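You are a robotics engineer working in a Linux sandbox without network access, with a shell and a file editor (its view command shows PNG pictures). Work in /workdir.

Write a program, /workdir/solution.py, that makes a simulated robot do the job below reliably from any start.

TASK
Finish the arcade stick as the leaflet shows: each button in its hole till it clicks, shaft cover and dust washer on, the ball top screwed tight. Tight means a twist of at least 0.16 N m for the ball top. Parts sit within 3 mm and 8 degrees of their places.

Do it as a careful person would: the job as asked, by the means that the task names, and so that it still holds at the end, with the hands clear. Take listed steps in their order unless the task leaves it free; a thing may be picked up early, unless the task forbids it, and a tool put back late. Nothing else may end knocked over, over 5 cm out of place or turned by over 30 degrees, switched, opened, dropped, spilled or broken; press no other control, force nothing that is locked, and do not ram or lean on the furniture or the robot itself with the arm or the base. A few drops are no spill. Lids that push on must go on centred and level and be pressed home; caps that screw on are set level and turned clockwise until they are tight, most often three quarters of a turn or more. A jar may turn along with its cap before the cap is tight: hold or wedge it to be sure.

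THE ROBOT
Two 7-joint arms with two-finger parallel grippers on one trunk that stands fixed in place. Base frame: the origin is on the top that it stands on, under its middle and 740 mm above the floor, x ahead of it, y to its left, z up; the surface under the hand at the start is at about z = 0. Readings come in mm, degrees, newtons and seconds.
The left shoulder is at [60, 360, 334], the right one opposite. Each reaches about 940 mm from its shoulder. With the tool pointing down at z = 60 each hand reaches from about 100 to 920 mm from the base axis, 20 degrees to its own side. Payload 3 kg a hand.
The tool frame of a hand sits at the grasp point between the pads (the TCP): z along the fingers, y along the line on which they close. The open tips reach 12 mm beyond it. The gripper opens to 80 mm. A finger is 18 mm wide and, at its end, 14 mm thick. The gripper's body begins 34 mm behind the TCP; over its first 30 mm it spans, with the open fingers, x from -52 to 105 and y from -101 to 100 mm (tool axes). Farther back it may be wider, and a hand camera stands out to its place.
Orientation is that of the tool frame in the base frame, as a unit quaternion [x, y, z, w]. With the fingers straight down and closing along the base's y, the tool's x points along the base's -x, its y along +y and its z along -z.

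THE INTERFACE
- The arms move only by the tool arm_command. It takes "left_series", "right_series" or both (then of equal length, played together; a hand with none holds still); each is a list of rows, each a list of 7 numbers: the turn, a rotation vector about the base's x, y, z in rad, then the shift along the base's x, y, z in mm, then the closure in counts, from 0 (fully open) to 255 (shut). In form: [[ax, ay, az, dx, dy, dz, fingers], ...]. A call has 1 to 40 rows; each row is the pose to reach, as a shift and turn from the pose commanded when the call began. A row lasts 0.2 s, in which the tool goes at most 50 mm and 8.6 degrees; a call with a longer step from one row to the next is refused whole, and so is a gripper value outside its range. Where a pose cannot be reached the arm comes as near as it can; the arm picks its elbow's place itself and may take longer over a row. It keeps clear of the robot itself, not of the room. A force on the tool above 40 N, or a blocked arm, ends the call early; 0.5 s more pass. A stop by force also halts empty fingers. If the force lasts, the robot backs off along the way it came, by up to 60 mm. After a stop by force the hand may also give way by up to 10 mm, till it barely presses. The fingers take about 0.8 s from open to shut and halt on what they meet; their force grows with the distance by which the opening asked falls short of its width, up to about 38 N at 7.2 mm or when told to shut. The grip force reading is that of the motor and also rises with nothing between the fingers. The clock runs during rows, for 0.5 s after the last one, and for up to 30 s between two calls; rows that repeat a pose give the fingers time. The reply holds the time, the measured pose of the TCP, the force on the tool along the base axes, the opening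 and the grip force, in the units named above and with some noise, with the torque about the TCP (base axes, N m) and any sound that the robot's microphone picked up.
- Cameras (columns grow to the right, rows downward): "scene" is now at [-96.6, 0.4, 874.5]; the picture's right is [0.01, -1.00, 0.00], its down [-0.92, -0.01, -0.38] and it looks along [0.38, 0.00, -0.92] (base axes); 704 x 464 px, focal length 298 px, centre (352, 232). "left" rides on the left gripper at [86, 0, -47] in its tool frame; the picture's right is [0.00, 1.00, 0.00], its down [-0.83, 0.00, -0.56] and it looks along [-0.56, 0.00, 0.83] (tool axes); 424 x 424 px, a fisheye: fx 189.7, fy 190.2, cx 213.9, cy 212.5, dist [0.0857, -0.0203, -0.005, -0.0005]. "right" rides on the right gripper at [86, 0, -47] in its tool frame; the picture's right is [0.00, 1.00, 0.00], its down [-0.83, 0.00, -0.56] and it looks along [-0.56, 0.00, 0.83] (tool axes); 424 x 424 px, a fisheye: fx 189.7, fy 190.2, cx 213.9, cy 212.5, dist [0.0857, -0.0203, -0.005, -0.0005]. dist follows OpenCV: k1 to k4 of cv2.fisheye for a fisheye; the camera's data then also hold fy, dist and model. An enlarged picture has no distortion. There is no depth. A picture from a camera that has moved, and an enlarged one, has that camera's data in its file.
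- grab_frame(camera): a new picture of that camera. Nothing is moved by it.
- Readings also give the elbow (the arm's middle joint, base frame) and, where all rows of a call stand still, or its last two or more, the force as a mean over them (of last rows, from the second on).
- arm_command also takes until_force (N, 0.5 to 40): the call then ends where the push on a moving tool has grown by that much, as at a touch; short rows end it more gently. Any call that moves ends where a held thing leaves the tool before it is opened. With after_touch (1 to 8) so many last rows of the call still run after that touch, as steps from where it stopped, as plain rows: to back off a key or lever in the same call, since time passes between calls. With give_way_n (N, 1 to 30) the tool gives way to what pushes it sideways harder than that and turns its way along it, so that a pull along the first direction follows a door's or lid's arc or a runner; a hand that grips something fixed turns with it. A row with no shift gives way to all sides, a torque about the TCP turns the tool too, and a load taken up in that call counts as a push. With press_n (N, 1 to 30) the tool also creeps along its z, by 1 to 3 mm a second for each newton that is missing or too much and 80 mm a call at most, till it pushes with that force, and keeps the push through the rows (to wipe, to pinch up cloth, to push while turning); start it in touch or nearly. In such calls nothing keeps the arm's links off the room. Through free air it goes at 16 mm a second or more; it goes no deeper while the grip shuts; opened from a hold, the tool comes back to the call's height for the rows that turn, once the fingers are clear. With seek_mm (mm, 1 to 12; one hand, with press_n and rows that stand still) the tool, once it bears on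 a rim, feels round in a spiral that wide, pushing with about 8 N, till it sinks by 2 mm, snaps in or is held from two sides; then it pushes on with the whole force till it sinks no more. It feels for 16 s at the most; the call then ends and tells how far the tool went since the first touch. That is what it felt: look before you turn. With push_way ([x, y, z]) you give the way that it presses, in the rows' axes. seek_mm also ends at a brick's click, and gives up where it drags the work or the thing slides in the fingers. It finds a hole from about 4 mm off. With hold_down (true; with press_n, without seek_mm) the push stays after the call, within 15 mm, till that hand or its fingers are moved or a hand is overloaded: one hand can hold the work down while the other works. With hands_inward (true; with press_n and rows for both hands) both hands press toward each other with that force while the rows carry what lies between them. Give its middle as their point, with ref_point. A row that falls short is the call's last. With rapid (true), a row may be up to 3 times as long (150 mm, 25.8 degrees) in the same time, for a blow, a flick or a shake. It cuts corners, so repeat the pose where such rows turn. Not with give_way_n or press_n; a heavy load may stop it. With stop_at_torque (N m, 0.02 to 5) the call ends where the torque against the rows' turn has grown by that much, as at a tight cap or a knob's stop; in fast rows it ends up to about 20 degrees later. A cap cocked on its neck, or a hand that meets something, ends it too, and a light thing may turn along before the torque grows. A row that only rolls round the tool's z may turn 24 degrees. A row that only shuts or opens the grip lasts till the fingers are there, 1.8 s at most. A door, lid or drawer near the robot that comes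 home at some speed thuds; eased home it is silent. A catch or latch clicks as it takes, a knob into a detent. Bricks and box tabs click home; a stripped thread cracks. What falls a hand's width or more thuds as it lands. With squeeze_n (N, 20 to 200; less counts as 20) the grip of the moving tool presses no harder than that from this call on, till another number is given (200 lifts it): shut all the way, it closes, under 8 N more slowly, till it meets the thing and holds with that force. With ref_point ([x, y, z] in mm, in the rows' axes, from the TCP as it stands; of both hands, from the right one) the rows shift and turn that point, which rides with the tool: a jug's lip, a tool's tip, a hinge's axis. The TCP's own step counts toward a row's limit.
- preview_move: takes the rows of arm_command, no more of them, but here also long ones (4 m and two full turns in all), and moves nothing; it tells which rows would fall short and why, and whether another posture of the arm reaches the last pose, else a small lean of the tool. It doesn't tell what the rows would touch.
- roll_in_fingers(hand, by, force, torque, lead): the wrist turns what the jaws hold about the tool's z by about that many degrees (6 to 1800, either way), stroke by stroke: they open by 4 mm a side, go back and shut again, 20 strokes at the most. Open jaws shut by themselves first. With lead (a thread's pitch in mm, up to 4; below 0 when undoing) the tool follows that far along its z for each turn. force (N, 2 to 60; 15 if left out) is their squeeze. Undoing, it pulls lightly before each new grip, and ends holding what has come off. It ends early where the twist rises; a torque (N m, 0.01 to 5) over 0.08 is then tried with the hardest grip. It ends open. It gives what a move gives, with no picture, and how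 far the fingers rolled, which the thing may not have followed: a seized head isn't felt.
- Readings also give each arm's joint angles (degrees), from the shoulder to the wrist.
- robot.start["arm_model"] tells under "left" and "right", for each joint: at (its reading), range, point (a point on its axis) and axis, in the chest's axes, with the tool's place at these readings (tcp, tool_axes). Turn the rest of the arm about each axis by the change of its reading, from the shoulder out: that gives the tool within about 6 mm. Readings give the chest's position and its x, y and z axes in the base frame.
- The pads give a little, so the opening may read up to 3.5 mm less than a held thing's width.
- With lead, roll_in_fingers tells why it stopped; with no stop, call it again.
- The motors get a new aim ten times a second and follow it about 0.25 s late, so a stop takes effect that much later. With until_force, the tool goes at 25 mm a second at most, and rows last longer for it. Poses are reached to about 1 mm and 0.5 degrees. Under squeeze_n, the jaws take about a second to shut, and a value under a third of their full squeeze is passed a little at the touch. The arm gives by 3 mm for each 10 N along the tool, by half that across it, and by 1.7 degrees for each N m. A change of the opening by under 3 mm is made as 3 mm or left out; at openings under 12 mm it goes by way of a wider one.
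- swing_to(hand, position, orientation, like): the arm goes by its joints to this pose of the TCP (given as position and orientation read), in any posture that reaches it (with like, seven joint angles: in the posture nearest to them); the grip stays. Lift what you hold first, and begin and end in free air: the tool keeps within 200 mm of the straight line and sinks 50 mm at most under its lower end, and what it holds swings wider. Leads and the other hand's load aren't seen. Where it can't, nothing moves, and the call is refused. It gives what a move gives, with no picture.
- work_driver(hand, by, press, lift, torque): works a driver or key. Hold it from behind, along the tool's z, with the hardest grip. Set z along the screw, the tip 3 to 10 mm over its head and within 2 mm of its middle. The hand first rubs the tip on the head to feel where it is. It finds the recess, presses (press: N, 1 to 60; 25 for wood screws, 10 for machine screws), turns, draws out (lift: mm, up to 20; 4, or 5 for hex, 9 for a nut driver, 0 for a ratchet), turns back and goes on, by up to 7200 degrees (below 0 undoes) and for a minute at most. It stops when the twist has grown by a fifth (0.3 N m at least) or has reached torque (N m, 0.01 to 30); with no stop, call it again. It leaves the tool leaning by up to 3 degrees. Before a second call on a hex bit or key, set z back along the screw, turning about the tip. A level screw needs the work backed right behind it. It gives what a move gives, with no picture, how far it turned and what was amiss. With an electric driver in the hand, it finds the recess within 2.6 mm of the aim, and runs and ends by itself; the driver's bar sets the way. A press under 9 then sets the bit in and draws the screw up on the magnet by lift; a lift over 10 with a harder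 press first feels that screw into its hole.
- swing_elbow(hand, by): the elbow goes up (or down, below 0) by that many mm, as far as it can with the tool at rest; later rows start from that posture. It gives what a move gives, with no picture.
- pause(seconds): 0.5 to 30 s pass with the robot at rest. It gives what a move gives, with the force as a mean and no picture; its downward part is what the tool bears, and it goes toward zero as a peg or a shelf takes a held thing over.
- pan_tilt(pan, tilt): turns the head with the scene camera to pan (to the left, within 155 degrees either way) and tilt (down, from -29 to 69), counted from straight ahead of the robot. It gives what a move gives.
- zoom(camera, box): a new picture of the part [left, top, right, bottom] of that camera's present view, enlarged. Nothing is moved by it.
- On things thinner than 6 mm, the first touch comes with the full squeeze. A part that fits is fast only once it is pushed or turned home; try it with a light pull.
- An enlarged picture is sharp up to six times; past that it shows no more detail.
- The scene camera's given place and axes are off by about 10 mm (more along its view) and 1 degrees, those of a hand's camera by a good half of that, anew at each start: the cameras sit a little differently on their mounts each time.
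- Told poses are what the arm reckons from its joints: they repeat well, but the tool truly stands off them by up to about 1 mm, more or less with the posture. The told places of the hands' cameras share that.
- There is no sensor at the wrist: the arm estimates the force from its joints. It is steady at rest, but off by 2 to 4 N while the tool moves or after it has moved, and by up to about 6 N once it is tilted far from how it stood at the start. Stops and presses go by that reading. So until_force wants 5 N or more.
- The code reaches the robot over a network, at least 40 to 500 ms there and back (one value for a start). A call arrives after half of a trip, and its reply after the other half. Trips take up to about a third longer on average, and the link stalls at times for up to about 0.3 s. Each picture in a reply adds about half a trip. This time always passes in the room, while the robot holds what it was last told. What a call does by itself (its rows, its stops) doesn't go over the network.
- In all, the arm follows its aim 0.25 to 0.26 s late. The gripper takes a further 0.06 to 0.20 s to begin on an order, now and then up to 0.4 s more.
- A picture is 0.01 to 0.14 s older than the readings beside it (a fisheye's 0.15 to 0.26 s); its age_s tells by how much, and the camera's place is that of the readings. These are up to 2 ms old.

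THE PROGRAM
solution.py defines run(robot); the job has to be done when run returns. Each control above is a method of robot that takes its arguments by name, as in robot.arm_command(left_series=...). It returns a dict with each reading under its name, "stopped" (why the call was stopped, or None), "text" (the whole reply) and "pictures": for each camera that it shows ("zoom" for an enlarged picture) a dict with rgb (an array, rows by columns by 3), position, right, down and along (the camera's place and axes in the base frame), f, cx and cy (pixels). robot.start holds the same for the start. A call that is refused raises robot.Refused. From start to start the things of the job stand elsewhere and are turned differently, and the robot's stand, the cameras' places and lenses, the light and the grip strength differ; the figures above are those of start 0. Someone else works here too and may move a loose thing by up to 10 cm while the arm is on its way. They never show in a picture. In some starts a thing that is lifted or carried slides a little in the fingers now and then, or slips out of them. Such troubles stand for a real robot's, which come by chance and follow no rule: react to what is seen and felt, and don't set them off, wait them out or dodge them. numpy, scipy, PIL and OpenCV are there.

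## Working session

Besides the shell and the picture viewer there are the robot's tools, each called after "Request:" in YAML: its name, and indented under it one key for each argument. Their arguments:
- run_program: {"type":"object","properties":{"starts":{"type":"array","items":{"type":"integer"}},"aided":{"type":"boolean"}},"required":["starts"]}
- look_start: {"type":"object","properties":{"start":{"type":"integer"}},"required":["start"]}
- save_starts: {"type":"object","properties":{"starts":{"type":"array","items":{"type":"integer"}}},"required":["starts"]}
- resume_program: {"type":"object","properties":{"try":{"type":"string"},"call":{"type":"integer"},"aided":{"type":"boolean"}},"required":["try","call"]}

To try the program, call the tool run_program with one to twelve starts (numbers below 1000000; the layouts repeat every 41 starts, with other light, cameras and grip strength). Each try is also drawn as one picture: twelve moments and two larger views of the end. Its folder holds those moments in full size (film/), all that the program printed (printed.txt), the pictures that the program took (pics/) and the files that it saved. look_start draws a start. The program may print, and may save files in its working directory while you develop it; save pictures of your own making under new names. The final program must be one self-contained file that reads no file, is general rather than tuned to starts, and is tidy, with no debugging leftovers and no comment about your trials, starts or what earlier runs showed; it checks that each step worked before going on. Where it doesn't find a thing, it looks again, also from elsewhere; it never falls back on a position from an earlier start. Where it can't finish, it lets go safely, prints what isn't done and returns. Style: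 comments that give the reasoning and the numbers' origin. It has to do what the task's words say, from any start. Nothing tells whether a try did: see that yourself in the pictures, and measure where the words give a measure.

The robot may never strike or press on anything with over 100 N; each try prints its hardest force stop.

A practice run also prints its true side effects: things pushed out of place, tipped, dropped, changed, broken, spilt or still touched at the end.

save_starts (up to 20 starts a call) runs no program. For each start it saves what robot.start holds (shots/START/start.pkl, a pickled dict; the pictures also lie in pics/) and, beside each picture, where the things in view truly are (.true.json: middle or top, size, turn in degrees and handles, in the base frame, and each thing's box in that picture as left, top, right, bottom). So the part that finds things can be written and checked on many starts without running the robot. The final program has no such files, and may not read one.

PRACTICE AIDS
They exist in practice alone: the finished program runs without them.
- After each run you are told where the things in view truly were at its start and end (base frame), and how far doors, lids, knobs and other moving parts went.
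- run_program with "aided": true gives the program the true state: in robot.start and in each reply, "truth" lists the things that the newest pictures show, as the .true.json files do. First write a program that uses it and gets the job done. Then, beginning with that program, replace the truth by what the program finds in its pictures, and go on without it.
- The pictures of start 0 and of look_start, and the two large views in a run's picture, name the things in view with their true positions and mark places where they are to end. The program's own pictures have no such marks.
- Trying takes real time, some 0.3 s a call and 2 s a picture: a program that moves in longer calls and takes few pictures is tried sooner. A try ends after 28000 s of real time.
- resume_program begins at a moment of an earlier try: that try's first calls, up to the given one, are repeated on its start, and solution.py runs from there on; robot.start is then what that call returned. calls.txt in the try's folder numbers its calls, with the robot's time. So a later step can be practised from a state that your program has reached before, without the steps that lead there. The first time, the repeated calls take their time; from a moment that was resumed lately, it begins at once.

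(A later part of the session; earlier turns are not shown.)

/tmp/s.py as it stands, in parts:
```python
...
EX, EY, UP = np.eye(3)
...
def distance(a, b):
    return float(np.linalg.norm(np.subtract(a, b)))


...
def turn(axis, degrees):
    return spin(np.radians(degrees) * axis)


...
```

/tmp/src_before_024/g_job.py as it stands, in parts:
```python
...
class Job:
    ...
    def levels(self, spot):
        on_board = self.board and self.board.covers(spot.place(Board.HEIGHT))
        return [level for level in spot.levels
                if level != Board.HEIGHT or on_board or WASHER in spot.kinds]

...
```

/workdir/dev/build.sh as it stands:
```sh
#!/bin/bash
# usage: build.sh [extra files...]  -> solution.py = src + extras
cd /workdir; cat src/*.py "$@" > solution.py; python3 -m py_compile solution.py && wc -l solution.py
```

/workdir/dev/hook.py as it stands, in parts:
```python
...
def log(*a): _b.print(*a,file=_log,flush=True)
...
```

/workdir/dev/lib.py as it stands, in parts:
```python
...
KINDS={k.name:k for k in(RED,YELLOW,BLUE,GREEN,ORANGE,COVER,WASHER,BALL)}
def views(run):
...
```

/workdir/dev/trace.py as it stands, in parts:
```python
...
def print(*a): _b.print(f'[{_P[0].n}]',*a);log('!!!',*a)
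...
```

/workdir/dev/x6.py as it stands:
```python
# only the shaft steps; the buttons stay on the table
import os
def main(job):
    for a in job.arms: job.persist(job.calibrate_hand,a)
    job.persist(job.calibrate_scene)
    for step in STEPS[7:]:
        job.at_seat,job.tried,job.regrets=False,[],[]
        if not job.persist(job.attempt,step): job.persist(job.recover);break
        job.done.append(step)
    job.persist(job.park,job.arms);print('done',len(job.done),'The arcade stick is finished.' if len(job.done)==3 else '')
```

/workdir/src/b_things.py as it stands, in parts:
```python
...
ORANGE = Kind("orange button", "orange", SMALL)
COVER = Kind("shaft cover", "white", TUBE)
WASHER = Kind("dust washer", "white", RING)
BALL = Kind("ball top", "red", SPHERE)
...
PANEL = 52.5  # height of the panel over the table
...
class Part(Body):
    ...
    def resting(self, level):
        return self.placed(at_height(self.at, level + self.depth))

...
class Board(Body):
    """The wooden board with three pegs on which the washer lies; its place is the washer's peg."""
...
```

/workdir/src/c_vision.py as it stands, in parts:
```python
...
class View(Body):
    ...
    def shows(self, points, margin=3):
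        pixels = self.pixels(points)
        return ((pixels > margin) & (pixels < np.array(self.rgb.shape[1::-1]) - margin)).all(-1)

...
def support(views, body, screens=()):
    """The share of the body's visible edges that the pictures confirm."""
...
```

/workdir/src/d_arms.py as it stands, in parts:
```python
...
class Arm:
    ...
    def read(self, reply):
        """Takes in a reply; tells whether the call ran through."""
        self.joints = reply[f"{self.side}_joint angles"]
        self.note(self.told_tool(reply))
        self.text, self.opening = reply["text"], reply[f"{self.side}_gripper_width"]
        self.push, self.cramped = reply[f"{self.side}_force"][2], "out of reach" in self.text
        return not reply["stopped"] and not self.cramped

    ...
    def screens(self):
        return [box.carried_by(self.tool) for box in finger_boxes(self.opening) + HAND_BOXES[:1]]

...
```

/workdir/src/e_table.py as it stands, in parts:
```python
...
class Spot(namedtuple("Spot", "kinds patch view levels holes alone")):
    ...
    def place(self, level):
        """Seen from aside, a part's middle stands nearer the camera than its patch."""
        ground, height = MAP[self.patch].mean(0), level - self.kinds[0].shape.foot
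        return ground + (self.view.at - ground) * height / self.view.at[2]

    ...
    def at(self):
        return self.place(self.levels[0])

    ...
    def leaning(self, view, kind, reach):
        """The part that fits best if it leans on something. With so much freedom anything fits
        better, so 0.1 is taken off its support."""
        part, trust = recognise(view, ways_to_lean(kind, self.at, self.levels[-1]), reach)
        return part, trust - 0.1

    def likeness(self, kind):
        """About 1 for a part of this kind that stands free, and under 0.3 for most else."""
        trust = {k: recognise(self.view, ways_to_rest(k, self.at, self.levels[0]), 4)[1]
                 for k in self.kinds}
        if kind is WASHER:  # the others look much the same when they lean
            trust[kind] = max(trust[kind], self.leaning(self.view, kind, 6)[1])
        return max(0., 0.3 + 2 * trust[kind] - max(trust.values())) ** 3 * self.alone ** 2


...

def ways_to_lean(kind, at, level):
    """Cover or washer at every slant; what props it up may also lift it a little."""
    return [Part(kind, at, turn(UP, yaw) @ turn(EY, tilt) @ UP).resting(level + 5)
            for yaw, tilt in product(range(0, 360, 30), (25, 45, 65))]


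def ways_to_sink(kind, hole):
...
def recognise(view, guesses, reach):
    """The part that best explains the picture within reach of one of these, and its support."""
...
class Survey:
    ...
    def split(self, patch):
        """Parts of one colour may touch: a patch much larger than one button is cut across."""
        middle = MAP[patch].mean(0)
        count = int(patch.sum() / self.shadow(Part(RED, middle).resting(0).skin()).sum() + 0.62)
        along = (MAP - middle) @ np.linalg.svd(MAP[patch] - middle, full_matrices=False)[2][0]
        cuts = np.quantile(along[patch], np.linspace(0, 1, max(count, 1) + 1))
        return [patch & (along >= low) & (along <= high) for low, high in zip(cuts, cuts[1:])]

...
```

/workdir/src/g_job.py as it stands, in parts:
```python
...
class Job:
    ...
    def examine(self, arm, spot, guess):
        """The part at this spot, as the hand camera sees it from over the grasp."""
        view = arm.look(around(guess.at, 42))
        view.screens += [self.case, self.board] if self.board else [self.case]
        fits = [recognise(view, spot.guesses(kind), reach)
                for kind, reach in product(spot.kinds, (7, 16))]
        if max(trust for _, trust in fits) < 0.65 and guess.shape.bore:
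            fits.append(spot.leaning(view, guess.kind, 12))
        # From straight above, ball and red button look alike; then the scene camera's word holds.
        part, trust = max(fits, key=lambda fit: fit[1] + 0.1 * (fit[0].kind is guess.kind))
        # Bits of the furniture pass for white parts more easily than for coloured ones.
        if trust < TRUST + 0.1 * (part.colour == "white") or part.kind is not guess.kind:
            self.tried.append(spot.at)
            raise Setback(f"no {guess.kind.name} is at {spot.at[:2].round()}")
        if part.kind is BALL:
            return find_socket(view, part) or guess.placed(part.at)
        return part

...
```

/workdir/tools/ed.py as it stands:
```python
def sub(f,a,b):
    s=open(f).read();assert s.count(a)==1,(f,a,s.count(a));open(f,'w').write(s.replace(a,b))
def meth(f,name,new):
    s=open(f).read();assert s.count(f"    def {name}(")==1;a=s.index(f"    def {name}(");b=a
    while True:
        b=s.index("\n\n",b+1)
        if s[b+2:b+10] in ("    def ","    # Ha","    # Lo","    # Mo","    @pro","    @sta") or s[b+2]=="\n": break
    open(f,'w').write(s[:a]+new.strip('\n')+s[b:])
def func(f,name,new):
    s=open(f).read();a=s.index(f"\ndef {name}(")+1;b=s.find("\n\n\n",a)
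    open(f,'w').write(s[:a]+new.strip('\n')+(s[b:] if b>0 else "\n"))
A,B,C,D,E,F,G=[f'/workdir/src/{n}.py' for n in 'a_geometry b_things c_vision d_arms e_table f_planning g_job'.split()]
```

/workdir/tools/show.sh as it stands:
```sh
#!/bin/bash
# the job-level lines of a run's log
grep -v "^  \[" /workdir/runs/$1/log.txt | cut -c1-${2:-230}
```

View /workdir/pics/a.png

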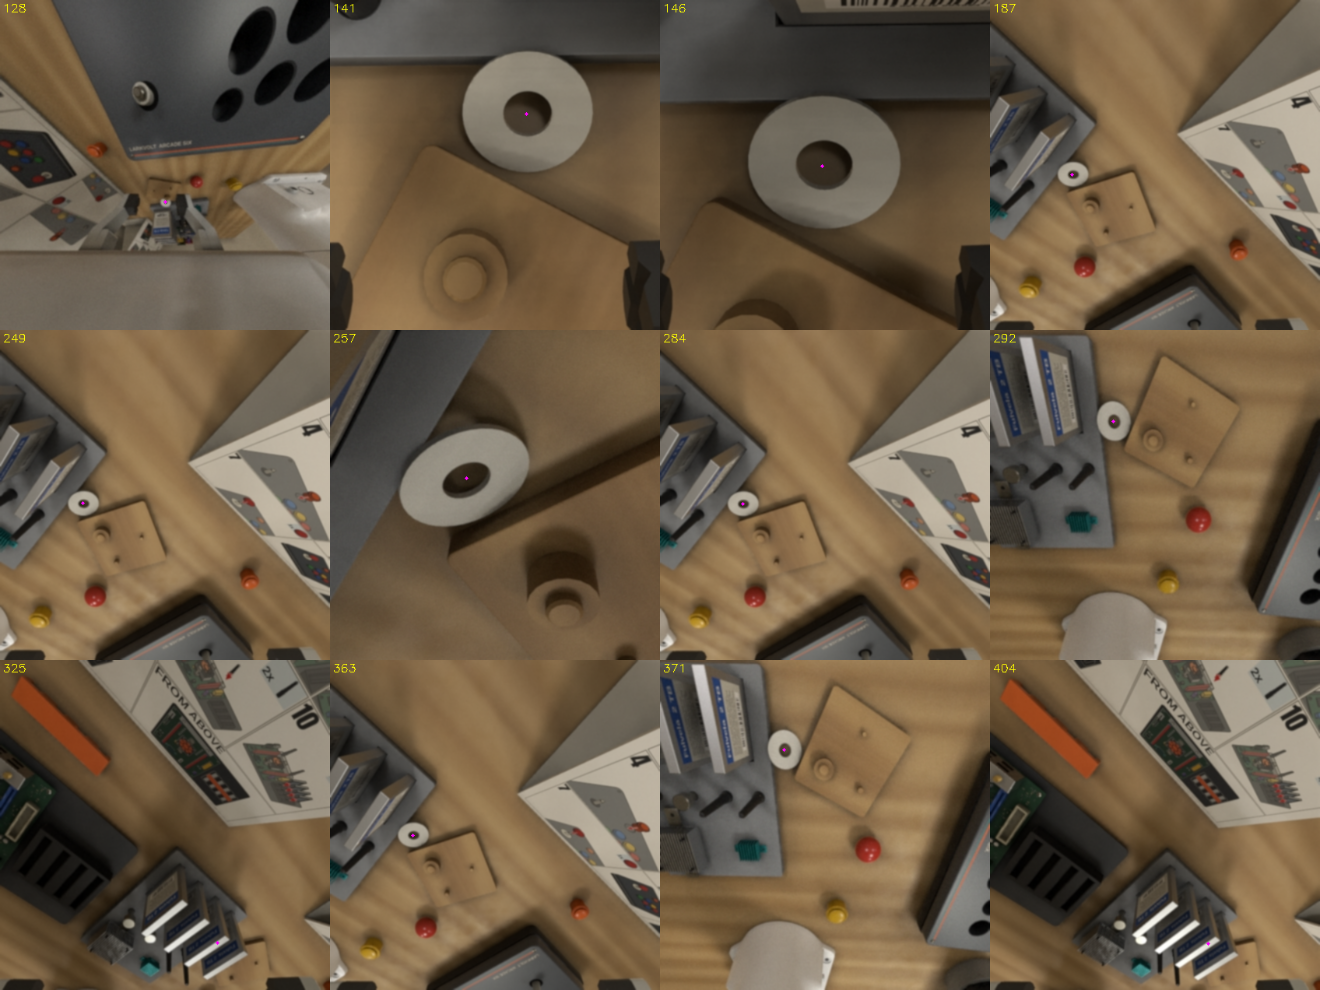

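```bash
cd /workdir; cat > dev/t35.py <<'EOF'
exec(open('/workdir/dev/lib.py').read())
import re,time
rng=np.random.default_rng(0)
def lean2(kind,at,level,tilts=(18,30,45,65),step=40):
    return [Part(kind, at, turn(UP, yaw) @ turn(EY, tilt) @ UP).resting(level) for yaw, tilt in product(range(0, 360, step), tilts)]
cases=[]
for run in sys.argv[1:]:
    V=views(run);n=0;last=None
    for l in open(f'runs/{run}/log.txt').read().split('\n'):
        m=re.match(r'  \[(\d+)\]',l)
        if m: n=int(m[1])
        if l.startswith('SURVEY'): b=re.search(r'board \[([^\]]*)\]',l)
        if l.startswith('EXAMINE dust'):
            T=[o for o in V[n]['truth'] or [] if 'washer' in o['name']]
            if not T: continue
            o=T[0];t=min(o['tilt'],180-o['tilt']);v=V[n]['view'];c=np.array(o['centre'])
            if t<6 or not v.shows(c[None],60)[0] or distance(v.at,c)>190: continue
            cases.append((run,n,v,V[n]['case'],c,t))
seen={}
for run,n,v,case,c,t in cases:
    k=(run,tuple(np.round(c/6)));seen[k]=seen.get(k,0)+1
    if seen[k]>4: continue
    v.screens.append(case);at=c+[*rng.uniform(-6,6,2),0];levels=[PANEL] if c[2]>50 else [10,0]
    out=f'{run} {n} true z {c[2]} tilt {t} |'
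    for G in (ways_to_lean(WASHER,at,levels[-1]),[p for lv in levels for p in lean2(WASHER,at,lv)]):
        t0=time.process_time();part,tr=recognise(v,G,12)
        out+=f' {tr:.2f} tilt {part.tilt:.0f} off {np.round(part.at-c,1)} low {part.at[2]-part.depth:.1f} {time.process_time()-t0:.1f}s |'
    print(out)
EOF
python3 dev/t35.py $(ls runs | grep ^045) 042_start95
```

```text
045_start124 144 true z 8.0 tilt 23 | 0.65 tilt 28 off [-0.3  1.5  5.4] low 3.7 0.4s | 0.92 tilt 22 off [ 1.3 -1.2 -1. ] low -1.1 0.7s |
045_start125 141 true z 9.0 tilt 26 | 0.91 tilt 29 off [0.2 0.1 1.5] low 0.3 0.4s | 0.95 tilt 28 off [ 0.3  0.3 -0. ] low -0.8 0.7s |
045_start125 146 true z 9.0 tilt 26 | 0.82 tilt 28 off [0.7 0.7 2. ] low 1.2 0.4s | 0.90 tilt 27 off [ 0.5  0.5 -0. ] low -0.6 0.7s |
045_start125 257 true z 9.0 tilt 26 | 0.65 tilt 31 off [2.4 1.2 4.5] low 2.9 0.3s | 0.81 tilt 28 off [-0.1 -0.1  0.5] low -0.4 0.7s |
045_start125 416 true z 9.0 tilt 26 | 0.60 tilt 23 off [-0.3 -5.2  4.4] low 5.0 0.4s | 0.86 tilt 25 off [-0.  -0.5  0.5] low 0.5 0.7s |
045_start126 141 true z 23.0 tilt 39 | 0.93 tilt 40 off [ 1.   2.1 -2.7] low 7.4 0.3s | 0.97 tilt 40 off [ 0.5  0.3 -0.2] low 9.7 0.6s |
045_start126 146 true z 23.0 tilt 39 | 0.94 tilt 49 off [ 0.6  0.4 -0.5] low 7.5 0.4s | 0.97 tilt 41 off [ 0.5  0.3 -0.2] low 9.6 0.7s |
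045_start127 199 true z 20.0 tilt 27 | 0.87 tilt 25 off [ 1.4 -2.  -5. ] low 6.2 0.3s | 0.96 tilt 27 off [ 0.7 -1.  -0.5] low 9.9 0.6s |
045_start127 208 true z 20.0 tilt 27 | 0.85 tilt 27 off [ 2.   2.4 -4.9] low 5.7 0.3s | 0.97 tilt 28 off [ 1.  -0.3 -0.4] low 9.9 0.6s |
045_start127 226 true z 16.0 tilt 17 | 0.94 tilt 18 off [ 0.8 -1.  -0.3] low 8.9 0.3s | 0.94 tilt 18 off [ 0.8 -0.9  0.5] low 9.6 0.6s |
045_start128 135 true z 14.0 tilt 19 | 0.94 tilt 19 off [ 0.1 -0.3 -0.2] low 6.8 0.3s | 0.91 tilt 20 off [-0.7  0.5  1.4] low 8.1 0.6s |
045_start128 140 true z 14.0 tilt 19 | 0.94 tilt 19 off [-0.1 -0.1  0. ] low 6.9 0.3s | 0.92 tilt 20 off [-0.6  0.6  1.3] low 8.0 0.6s |
045_start128 157 true z 7.0 tilt 17 | 0.73 tilt 20 off [-3.9  0.5  6.2] low 5.7 0.3s | 0.95 tilt 17 off [ 0.9  0.5 -0.3] low 0.2 0.7s |
045_start128 162 true z 7.0 tilt 17 | 0.72 tilt 22 off [-2.1  0.6  6.3] low 5.3 0.3s | 0.98 tilt 17 off [ 0.7  0.5 -0.3] low 0.2 0.7s |
045_start128 180 true z 6.0 tilt 17 | 0.71 tilt 20 off [-3.5  3.8  7.1] low 5.7 0.4s | 0.93 tilt 17 off [0.5 0.3 0.7] low 0.3 0.6s |
045_start128 185 true z 6.0 tilt 17 | 0.73 tilt 22 off [-2.5  1.   7.3] low 5.3 0.4s | 0.97 tilt 17 off [0.3 0.5 0.7] low 0.2 0.7s |
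045_start128 203 true z 7.0 tilt 17 | 0.72 tilt 21 off [-4.1 -0.5  6.3] low 5.7 0.4s | 0.95 tilt 17 off [ 0.8 -0.4 -0.3] low 0.0 0.6s |
045_start128 208 true z 7.0 tilt 17 | 0.70 tilt 22 off [-1.8 -0.2  6.3] low 5.1 0.3s | 0.96 tilt 17 off [ 0.9 -0.2 -0.6] low -0.3 0.7s |
045_start128 226 true z 7.0 tilt 17 | 0.73 tilt 20 off [-3.7 -1.2  6.2] low 5.7 0.3s | 0.95 tilt 17 off [ 1.   0.  -0.3] low 0.1 0.7s |
045_start128 231 true z 7.0 tilt 17 | 0.73 tilt 22 off [-1.7 -0.1  6.1] low 5.1 0.3s | 0.98 tilt 17 off [ 0.7 -0.1 -0.2] low 0.2 0.6s |
045_start128 387 true z 6.0 tilt 16 | 0.69 tilt 19 off [-3.4  3.6  7.4] low 6.1 0.3s | 0.93 tilt 15 off [0.3 0.4 0.4] low 0.4 0.6s |
045_start128 397 true z 6.0 tilt 16 | 0.69 tilt 21 off [-2.6  0.5  7.4] low 5.6 0.3s | 0.96 tilt 16 off [ 0.4 -0.   0.3] low 0.2 0.6s |
045_start128 415 true z 6.0 tilt 16 | 0.69 tilt 19 off [-3.6  3.8  7.3] low 6.0 0.3s | 0.93 tilt 16 off [0.  0.5 0.3] low 0.3 0.7s |
045_start128 420 true z 6.0 tilt 16 | 0.69 tilt 21 off [-2.4  0.7  7.3] low 5.5 0.4s | 0.96 tilt 16 off [0.1 0.2 0.5] low 0.4 0.7s |
045_start95 134 true z 23.0 tilt 39 | 0.95 tilt 39 off [-0.9 -0.7 -2.1] low 8.3 0.3s | 0.96 tilt 40 off [-1.1 -0.4 -0.1] low 10.0 0.7s |
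045_start95 144 true z 23.0 tilt 39 | 0.90 tilt 44 off [ 0.6  1.  -2.3] low 6.7 0.4s | 0.97 tilt 39 off [-0.7 -0.7 -0.5] low 9.8 0.7s |
045_start95 169 true z 20.0 tilt 30 | 0.97 tilt 35 off [ 0.3  0.5 -0.4] low 8.0 0.3s | 0.99 tilt 30 off [0.1 0.1 0.2] low 9.7 0.7s |
042_start95 375 true z 23.0 tilt 39 | 0.93 tilt 38 off [ 0.1 -0.3 -1.7] low 8.9 0.5s | 0.95 tilt 39 off [-0.1  0.1  0.2] low 10.4 1.0s |
042_start95 432 true z 23.0 tilt 39 | 0.98 tilt 38 off [-0.  -0.  -1.6] low 8.9 0.5s | 0.98 tilt 39 off [-0.1  0.1 -0.1] low 10.1 1.0s |
042_start95 583 true z 23.0 tilt 39 | 0.92 tilt 38 off [ 0.9  3.1 -3.3] low 7.2 0.5s | 0.95 tilt 39 off [-0.4 -0.7  0.7] low 11.0 1.0s |
042_start95 730 true z 23.0 tilt 39 | 0.84 tilt 38 off [-0.8  2.7 -3.3] low 7.2 0.5s | 0.89 tilt 39 off [ 0.1 -0.3  0.2] low 10.5 1.0s |
```

```bash
cd /workdir; cat > /tmp/e2.py <<'EOF'
exec(open('/workdir/tools/ed.py').read())
func(E,'ways_to_lean','''
def ways_to_lean(kind, at, level):
    """Cover or washer at every slant, with its low side on that level."""
    return [Part(kind, at, turn(UP, yaw) @ turn(EY, tilt) @ UP).resting(level)
            for yaw, tilt in product(range(0, 360, 40), (18, 30, 45, 65))]
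''')
sub(E,'''        part, trust = recognise(view, ways_to_lean(kind, self.at, self.levels[-1]), reach)
''','''        guesses = [part for level in self.levels if level != Board.SEAT
                   for part in ways_to_lean(kind, self.place(level + 9), level)]
        part, trust = recognise(view, guesses, reach)
''')
EOF
python3 /tmp/e2.py
cat > dev/t36.py <<'EOF'
exec(open('/workdir/dev/lib.py').read())
import re,time
from multiprocessing import Pool
def one(run):
    out=[];V=views(run);n=0
    for l in open(f'runs/{run}/log.txt').read().split('\n'):
        m=re.match(r'  \[(\d+)\]',l)
        if m: n=int(m[1])
        if l.startswith('LOCATE'): loc=np.array(re.search(r'\[([^\]]*)\]',l)[1].split(),float);lv=eval(l[l.rindex('['):])
        if l.startswith(('EXAMINE dust','EXAMINE shaft')):
            kind=KINDS[' '.join(l.split()[1:3])];ts=[float(x) for r,x in re.findall(r"', (\d+), (0\.\d+)\)",l) if r!='12']
            T=[o for o in V[n]['truth'] or [] if kind.name in o['name']]
            if not T: continue
            v=V[n]['view'];v.screens.append(V[n]['case']);o=T[0];t=min(o['tilt'],180-o['tilt'])
            part,tr=recognise(v,[p for k in lv if k!=22 for p in ways_to_lean(kind,loc,k)],12)
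            out.append((kind.name,round(tr-max(ts),2),max(ts),round(tr,2),t,round(part.tilt),round(distance(part.at,o['centre']),1),round(distance(loc,o['centre'])),run,n))
    return out
R=sorted(sum(Pool(8).map(one,sys.argv[1:]),[]))
for name in('dust washer','shaft cover'):
    S=[r for r in R if r[0]==name and (r[4]<6 or r[4]>84)];print(name,len(S),'rest quantiles',np.quantile([r[2] for r in S],[0,.05,.25,.5,1]))
    for r in S[-12:]: print(*r)
EOF
nproc; python3 dev/t36.py $(ls runs | grep "^04[1245]")
```

```text
2
dust washer 67 rest quantiles [0.2  0.82 0.92 0.94 0.99]
dust washer -0.14 0.96 0.82 0 5 4.4 1 042_start97 342
dust washer -0.12 0.93 0.81 0 5 4.9 2 045_start123 111
dust washer -0.11 0.84 0.73 0 4 5.6 15 045_start123 183
dust washer -0.1 0.95 0.85 0 5 4.2 13 042_start97 366
dust washer -0.09 0.98 0.89 0 4 2.0 25 045_start127 254
dust washer -0.09 0.98 0.89 0 17 0.7 1 042_start104 409
dust washer -0.08 0.81 0.73 0 4 6.5 15 045_start123 178
dust washer -0.06 0.89 0.83 0 4 4.7 15 045_start123 133
dust washer -0.02 0.89 0.87 0 2 2.2 14 045_start123 155
dust washer 0.18 0.61 0.79 0 15 7.2 24 045_start95 207
dust washer 0.2 0.2 0.4 0 76 61.8 57 045_start124 154
dust washer 0.21 0.2 0.41 0 66 103.2 91 045_start95 194
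shaft cover 60 rest quantiles [0.65 0.75 0.79 0.85 0.95]
shaft cover 0.0 0.94 0.94 0 1 1.5 4 044_start106 330
shaft cover -0.0 0.95 0.95 0 1 1.5 5 044_start108 363
shaft cover 0.01 0.83 0.84 0 1 1.5 1 045_start125 64
shaft cover 0.01 0.84 0.85 0 0 1.7 3 041_start87 369
shaft cover 0.01 0.84 0.85 0 0 1.9 2 045_start129 62
shaft cover 0.01 0.85 0.86 0 0 1.8 5 042_start99 394
shaft cover 0.01 0.85 0.86 0 1 1.5 2 041_start86 431
shaft cover 0.01 0.89 0.9 0 0 1.3 1 041_start82 329
shaft cover 0.01 0.9 0.91 0 0 1.8 2 045_start126 62
shaft cover 0.02 0.84 0.86 0 0 1.7 2 041_start85 368
shaft cover 0.03 0.65 0.68 90 70 4.7 10 042_start99 337
shaft cover 0.09 0.75 0.84 90 47 7.7 10 044_start108 332
```

```bash
cd /workdir; cat > /tmp/e3.py <<'EOF'
exec(open('/workdir/tools/ed.py').read())
func(E,'ways_to_lean','''
def ways_to_lean(at, level):
    """The washer at every slant, with its low side on that level."""
    return [Part(WASHER, at, turn(UP, yaw) @ turn(EY, tilt) @ UP).resting(level)
            for yaw, tilt in product(range(0, 360, 40), (18, 30, 45, 65))]
''')
meth(E,'leaning','''
    def leaning(self, view, reach):
        """The washer that fits best if it leans on something. With so much freedom anything fits
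        better, so 0.1 is taken off its support."""
        guesses = [part for level in self.levels if level != Board.SEAT
                   for part in ways_to_lean(self.place(level + 9), level)]
        part, trust = recognise(view, guesses, reach)
        return part, trust - 0.1
''')
sub(E,"self.leaning(self.view, kind, 6)","self.leaning(self.view, 6)")
sub(G,'''        if max(trust for _, trust in fits) < 0.65 and guess.shape.bore:
            fits.append(spot.leaning(view, guess.kind, 12))
''','''        if guess.kind is WASHER:
            fits.append(spot.leaning(view, 12))
''')
EOF
python3 /tmp/e3.py; tools/show.sh 045_start95 230 | grep -n "DROPPED\|LOCATE\|EXAMINE\|!!!\|HELD" | sed -n 8,40p
```

```text
29:LOCATE [331.98 275.31  23.  ] 2.14 alone 1.0 [22.0, 10.0, 0]
32:EXAMINE dust washer spot off [-1.02 -0.69  0.  ] true tilt 0 | found dust washer [332.35 275.67  23.  ] tilt 0.3 off [-0.65 -0.33  0.  ] true tilt 0 [('dus', 7, 0.94), ('dus', 16, 0.94)]
34:DROPPED [339.1 281.2  90.8] [([327.0, 269.0, 23.0], 39)]
35:!!! Setback: dev drop
38:LOCATE [325.91 268.01  23.  ] 1.67 alone 1.0 [22.0, 10.0, 0]
41:EXAMINE dust washer spot off [-1.09 -0.99  0.  ] true tilt 39 | found dust washer [326.11 268.3   21.16] tilt 38.6 off [-0.89 -0.7  -1.84] true tilt 39 [('dus', 7, 0.35), ('dus', 16, 0.32), ('dus', 12, 0.95)]
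43:EXAMINE dust washer spot off [-1.09 -0.99  0.  ] true tilt 39 | found dust washer [326.37 268.54  22.02] tilt 60.3 off [-0.63 -0.46 -0.98] true tilt 39 [('dus', 7, 0.4), ('dus', 16, 0.4), ('dus', 12, 0.84)]
46:DROPPED [314.4 195.3 117.5] [([322.0, 263.0, 20.0], 30)]
47:!!! Setback: dev drop
50:LOCATE [320.3  261.47  23.  ] 1.66 alone 1.0 [22.0, 10.0, 0]
53:EXAMINE dust washer spot off [-1.7  -1.53  3.  ] true tilt 30 | found dust washer [322.28 263.47  19.59] tilt 34.9 off [ 0.28  0.47 -0.41] true tilt 30 [('dus', 7, 0.44), ('dus', 16, 0.44), ('dus', 12, 0.97)]
56:DROPPED [312.6 121.8 127.8] [([317.0, 187.0, 1.0], 180)]
57:!!! Setback: dev drop
60:LOCATE [314.37 113.09  53.5 ] 0.29 alone 1.0 [52.5]
63:EXAMINE dust washer spot off [ -2.63 -73.91  52.5 ] true tilt 180 | found dust washer [314.8  110.81  74.89] tilt 66.3 off [ -2.2  -76.19  73.89] true tilt 180 [('dus', 7, 0.2), ('dus', 16, 0.15), ('dus', 12, 0.4)]
64:!!! Setback: no dust washer is at [314. 113.]
67:LOCATE [306.74 188.59  23.  ] 1.23 alone 1.0 [22.0, 10.0, 0]
70:EXAMINE dust washer spot off [-10.26   1.59  22.  ] true tilt 180 | found dust washer [314.49 176.66  13.95] tilt 23.8 off [ -2.51 -10.34  12.95] true tilt 180 [('dus', 7, 0.53), ('dus', 16, 0.61), ('dus', 12, 0.67)]
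72:EXAMINE dust washer spot off [-10.26   1.59  22.  ] true tilt 180 | found dust washer [316.56 186.33   0.97] tilt 0.2 off [-0.44 -0.67 -0.03] true tilt 180 [('dus', 7, 0.97), ('dus', 16, 0.97)]
74:EXAMINE dust washer spot off [-10.26   1.59  22.  ] true tilt 180 | found dust washer [316.61 186.87   0.87] tilt 0.3 off [-0.39 -0.13 -0.13] true tilt 180 [('dus', 7, 0.97), ('dus', 16, 0.97)]
77:HELD [-6.98  0.07 15.01] axis [ 0.9   0.   -0.43] support 0.96 off [-0.09 -0.43 -0.1 ] true tilt 145
83:LOCATE [473.34 241.7   14.5 ] 1.52 alone 1.0 [0]
87:EXAMINE ball top spot off [-0.66  0.7  -1.5 ] true tilt 0 | found ball top [473.55 241.19  15.27] tilt 0.0 off [-0.45  0.19 -0.73] true tilt 0 [('red', 7, 0.38), ('red', 16, 0.39), ('bal', 7, 0.82), ('bal', 16, 0.82), ('ora', 7, 0
89:DROPPED [473.8 241.4 108.3] [([473.0, 241.0, 16.0], 0)]
90:!!! Setback: dev drop
93:LOCATE [472.89 241.69  14.5 ] 1.44 alone 1.0 [0]
97:EXAMINE ball top spot off [-0.11  0.69 -1.5 ] true tilt 0 | found ball top [472.85 241.03  15.17] tilt 0.0 off [-0.15  0.03 -0.83] true tilt 0 [('red', 7, 0.38), ('red', 16, 0.37), ('bal', 7, 0.79), ('bal', 16, 0.79), ('ora', 7, 0
102:HELD [-0.05  0.2   1.83] axis [ 0.01 -0.01 -1.  ] support 0.91 off [-0.39  0.36 -0.83] true tilt 0
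106:!!! done 3 The arcade stick is finished.
```

View /workdir/runs/045_start95/v207.jpg

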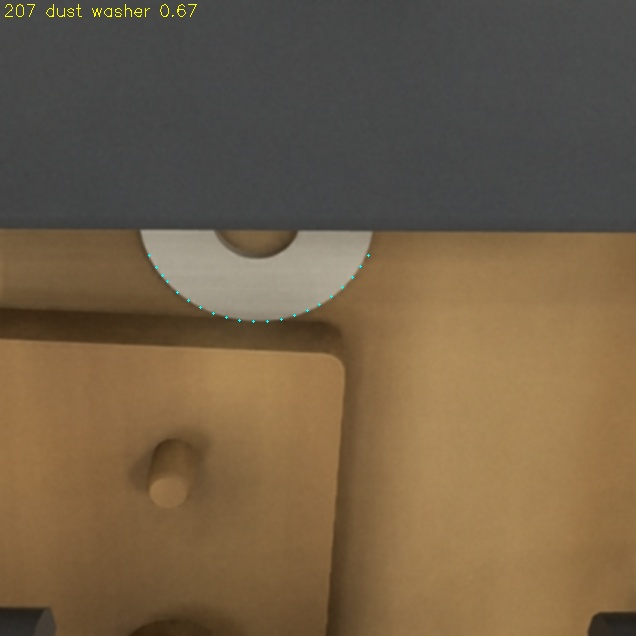

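```bash
cd /workdir; dev/build.sh dev/hook.py dev/trace.py dev/x6.py dev/x12.py
```

```text
1946 solution.py
```

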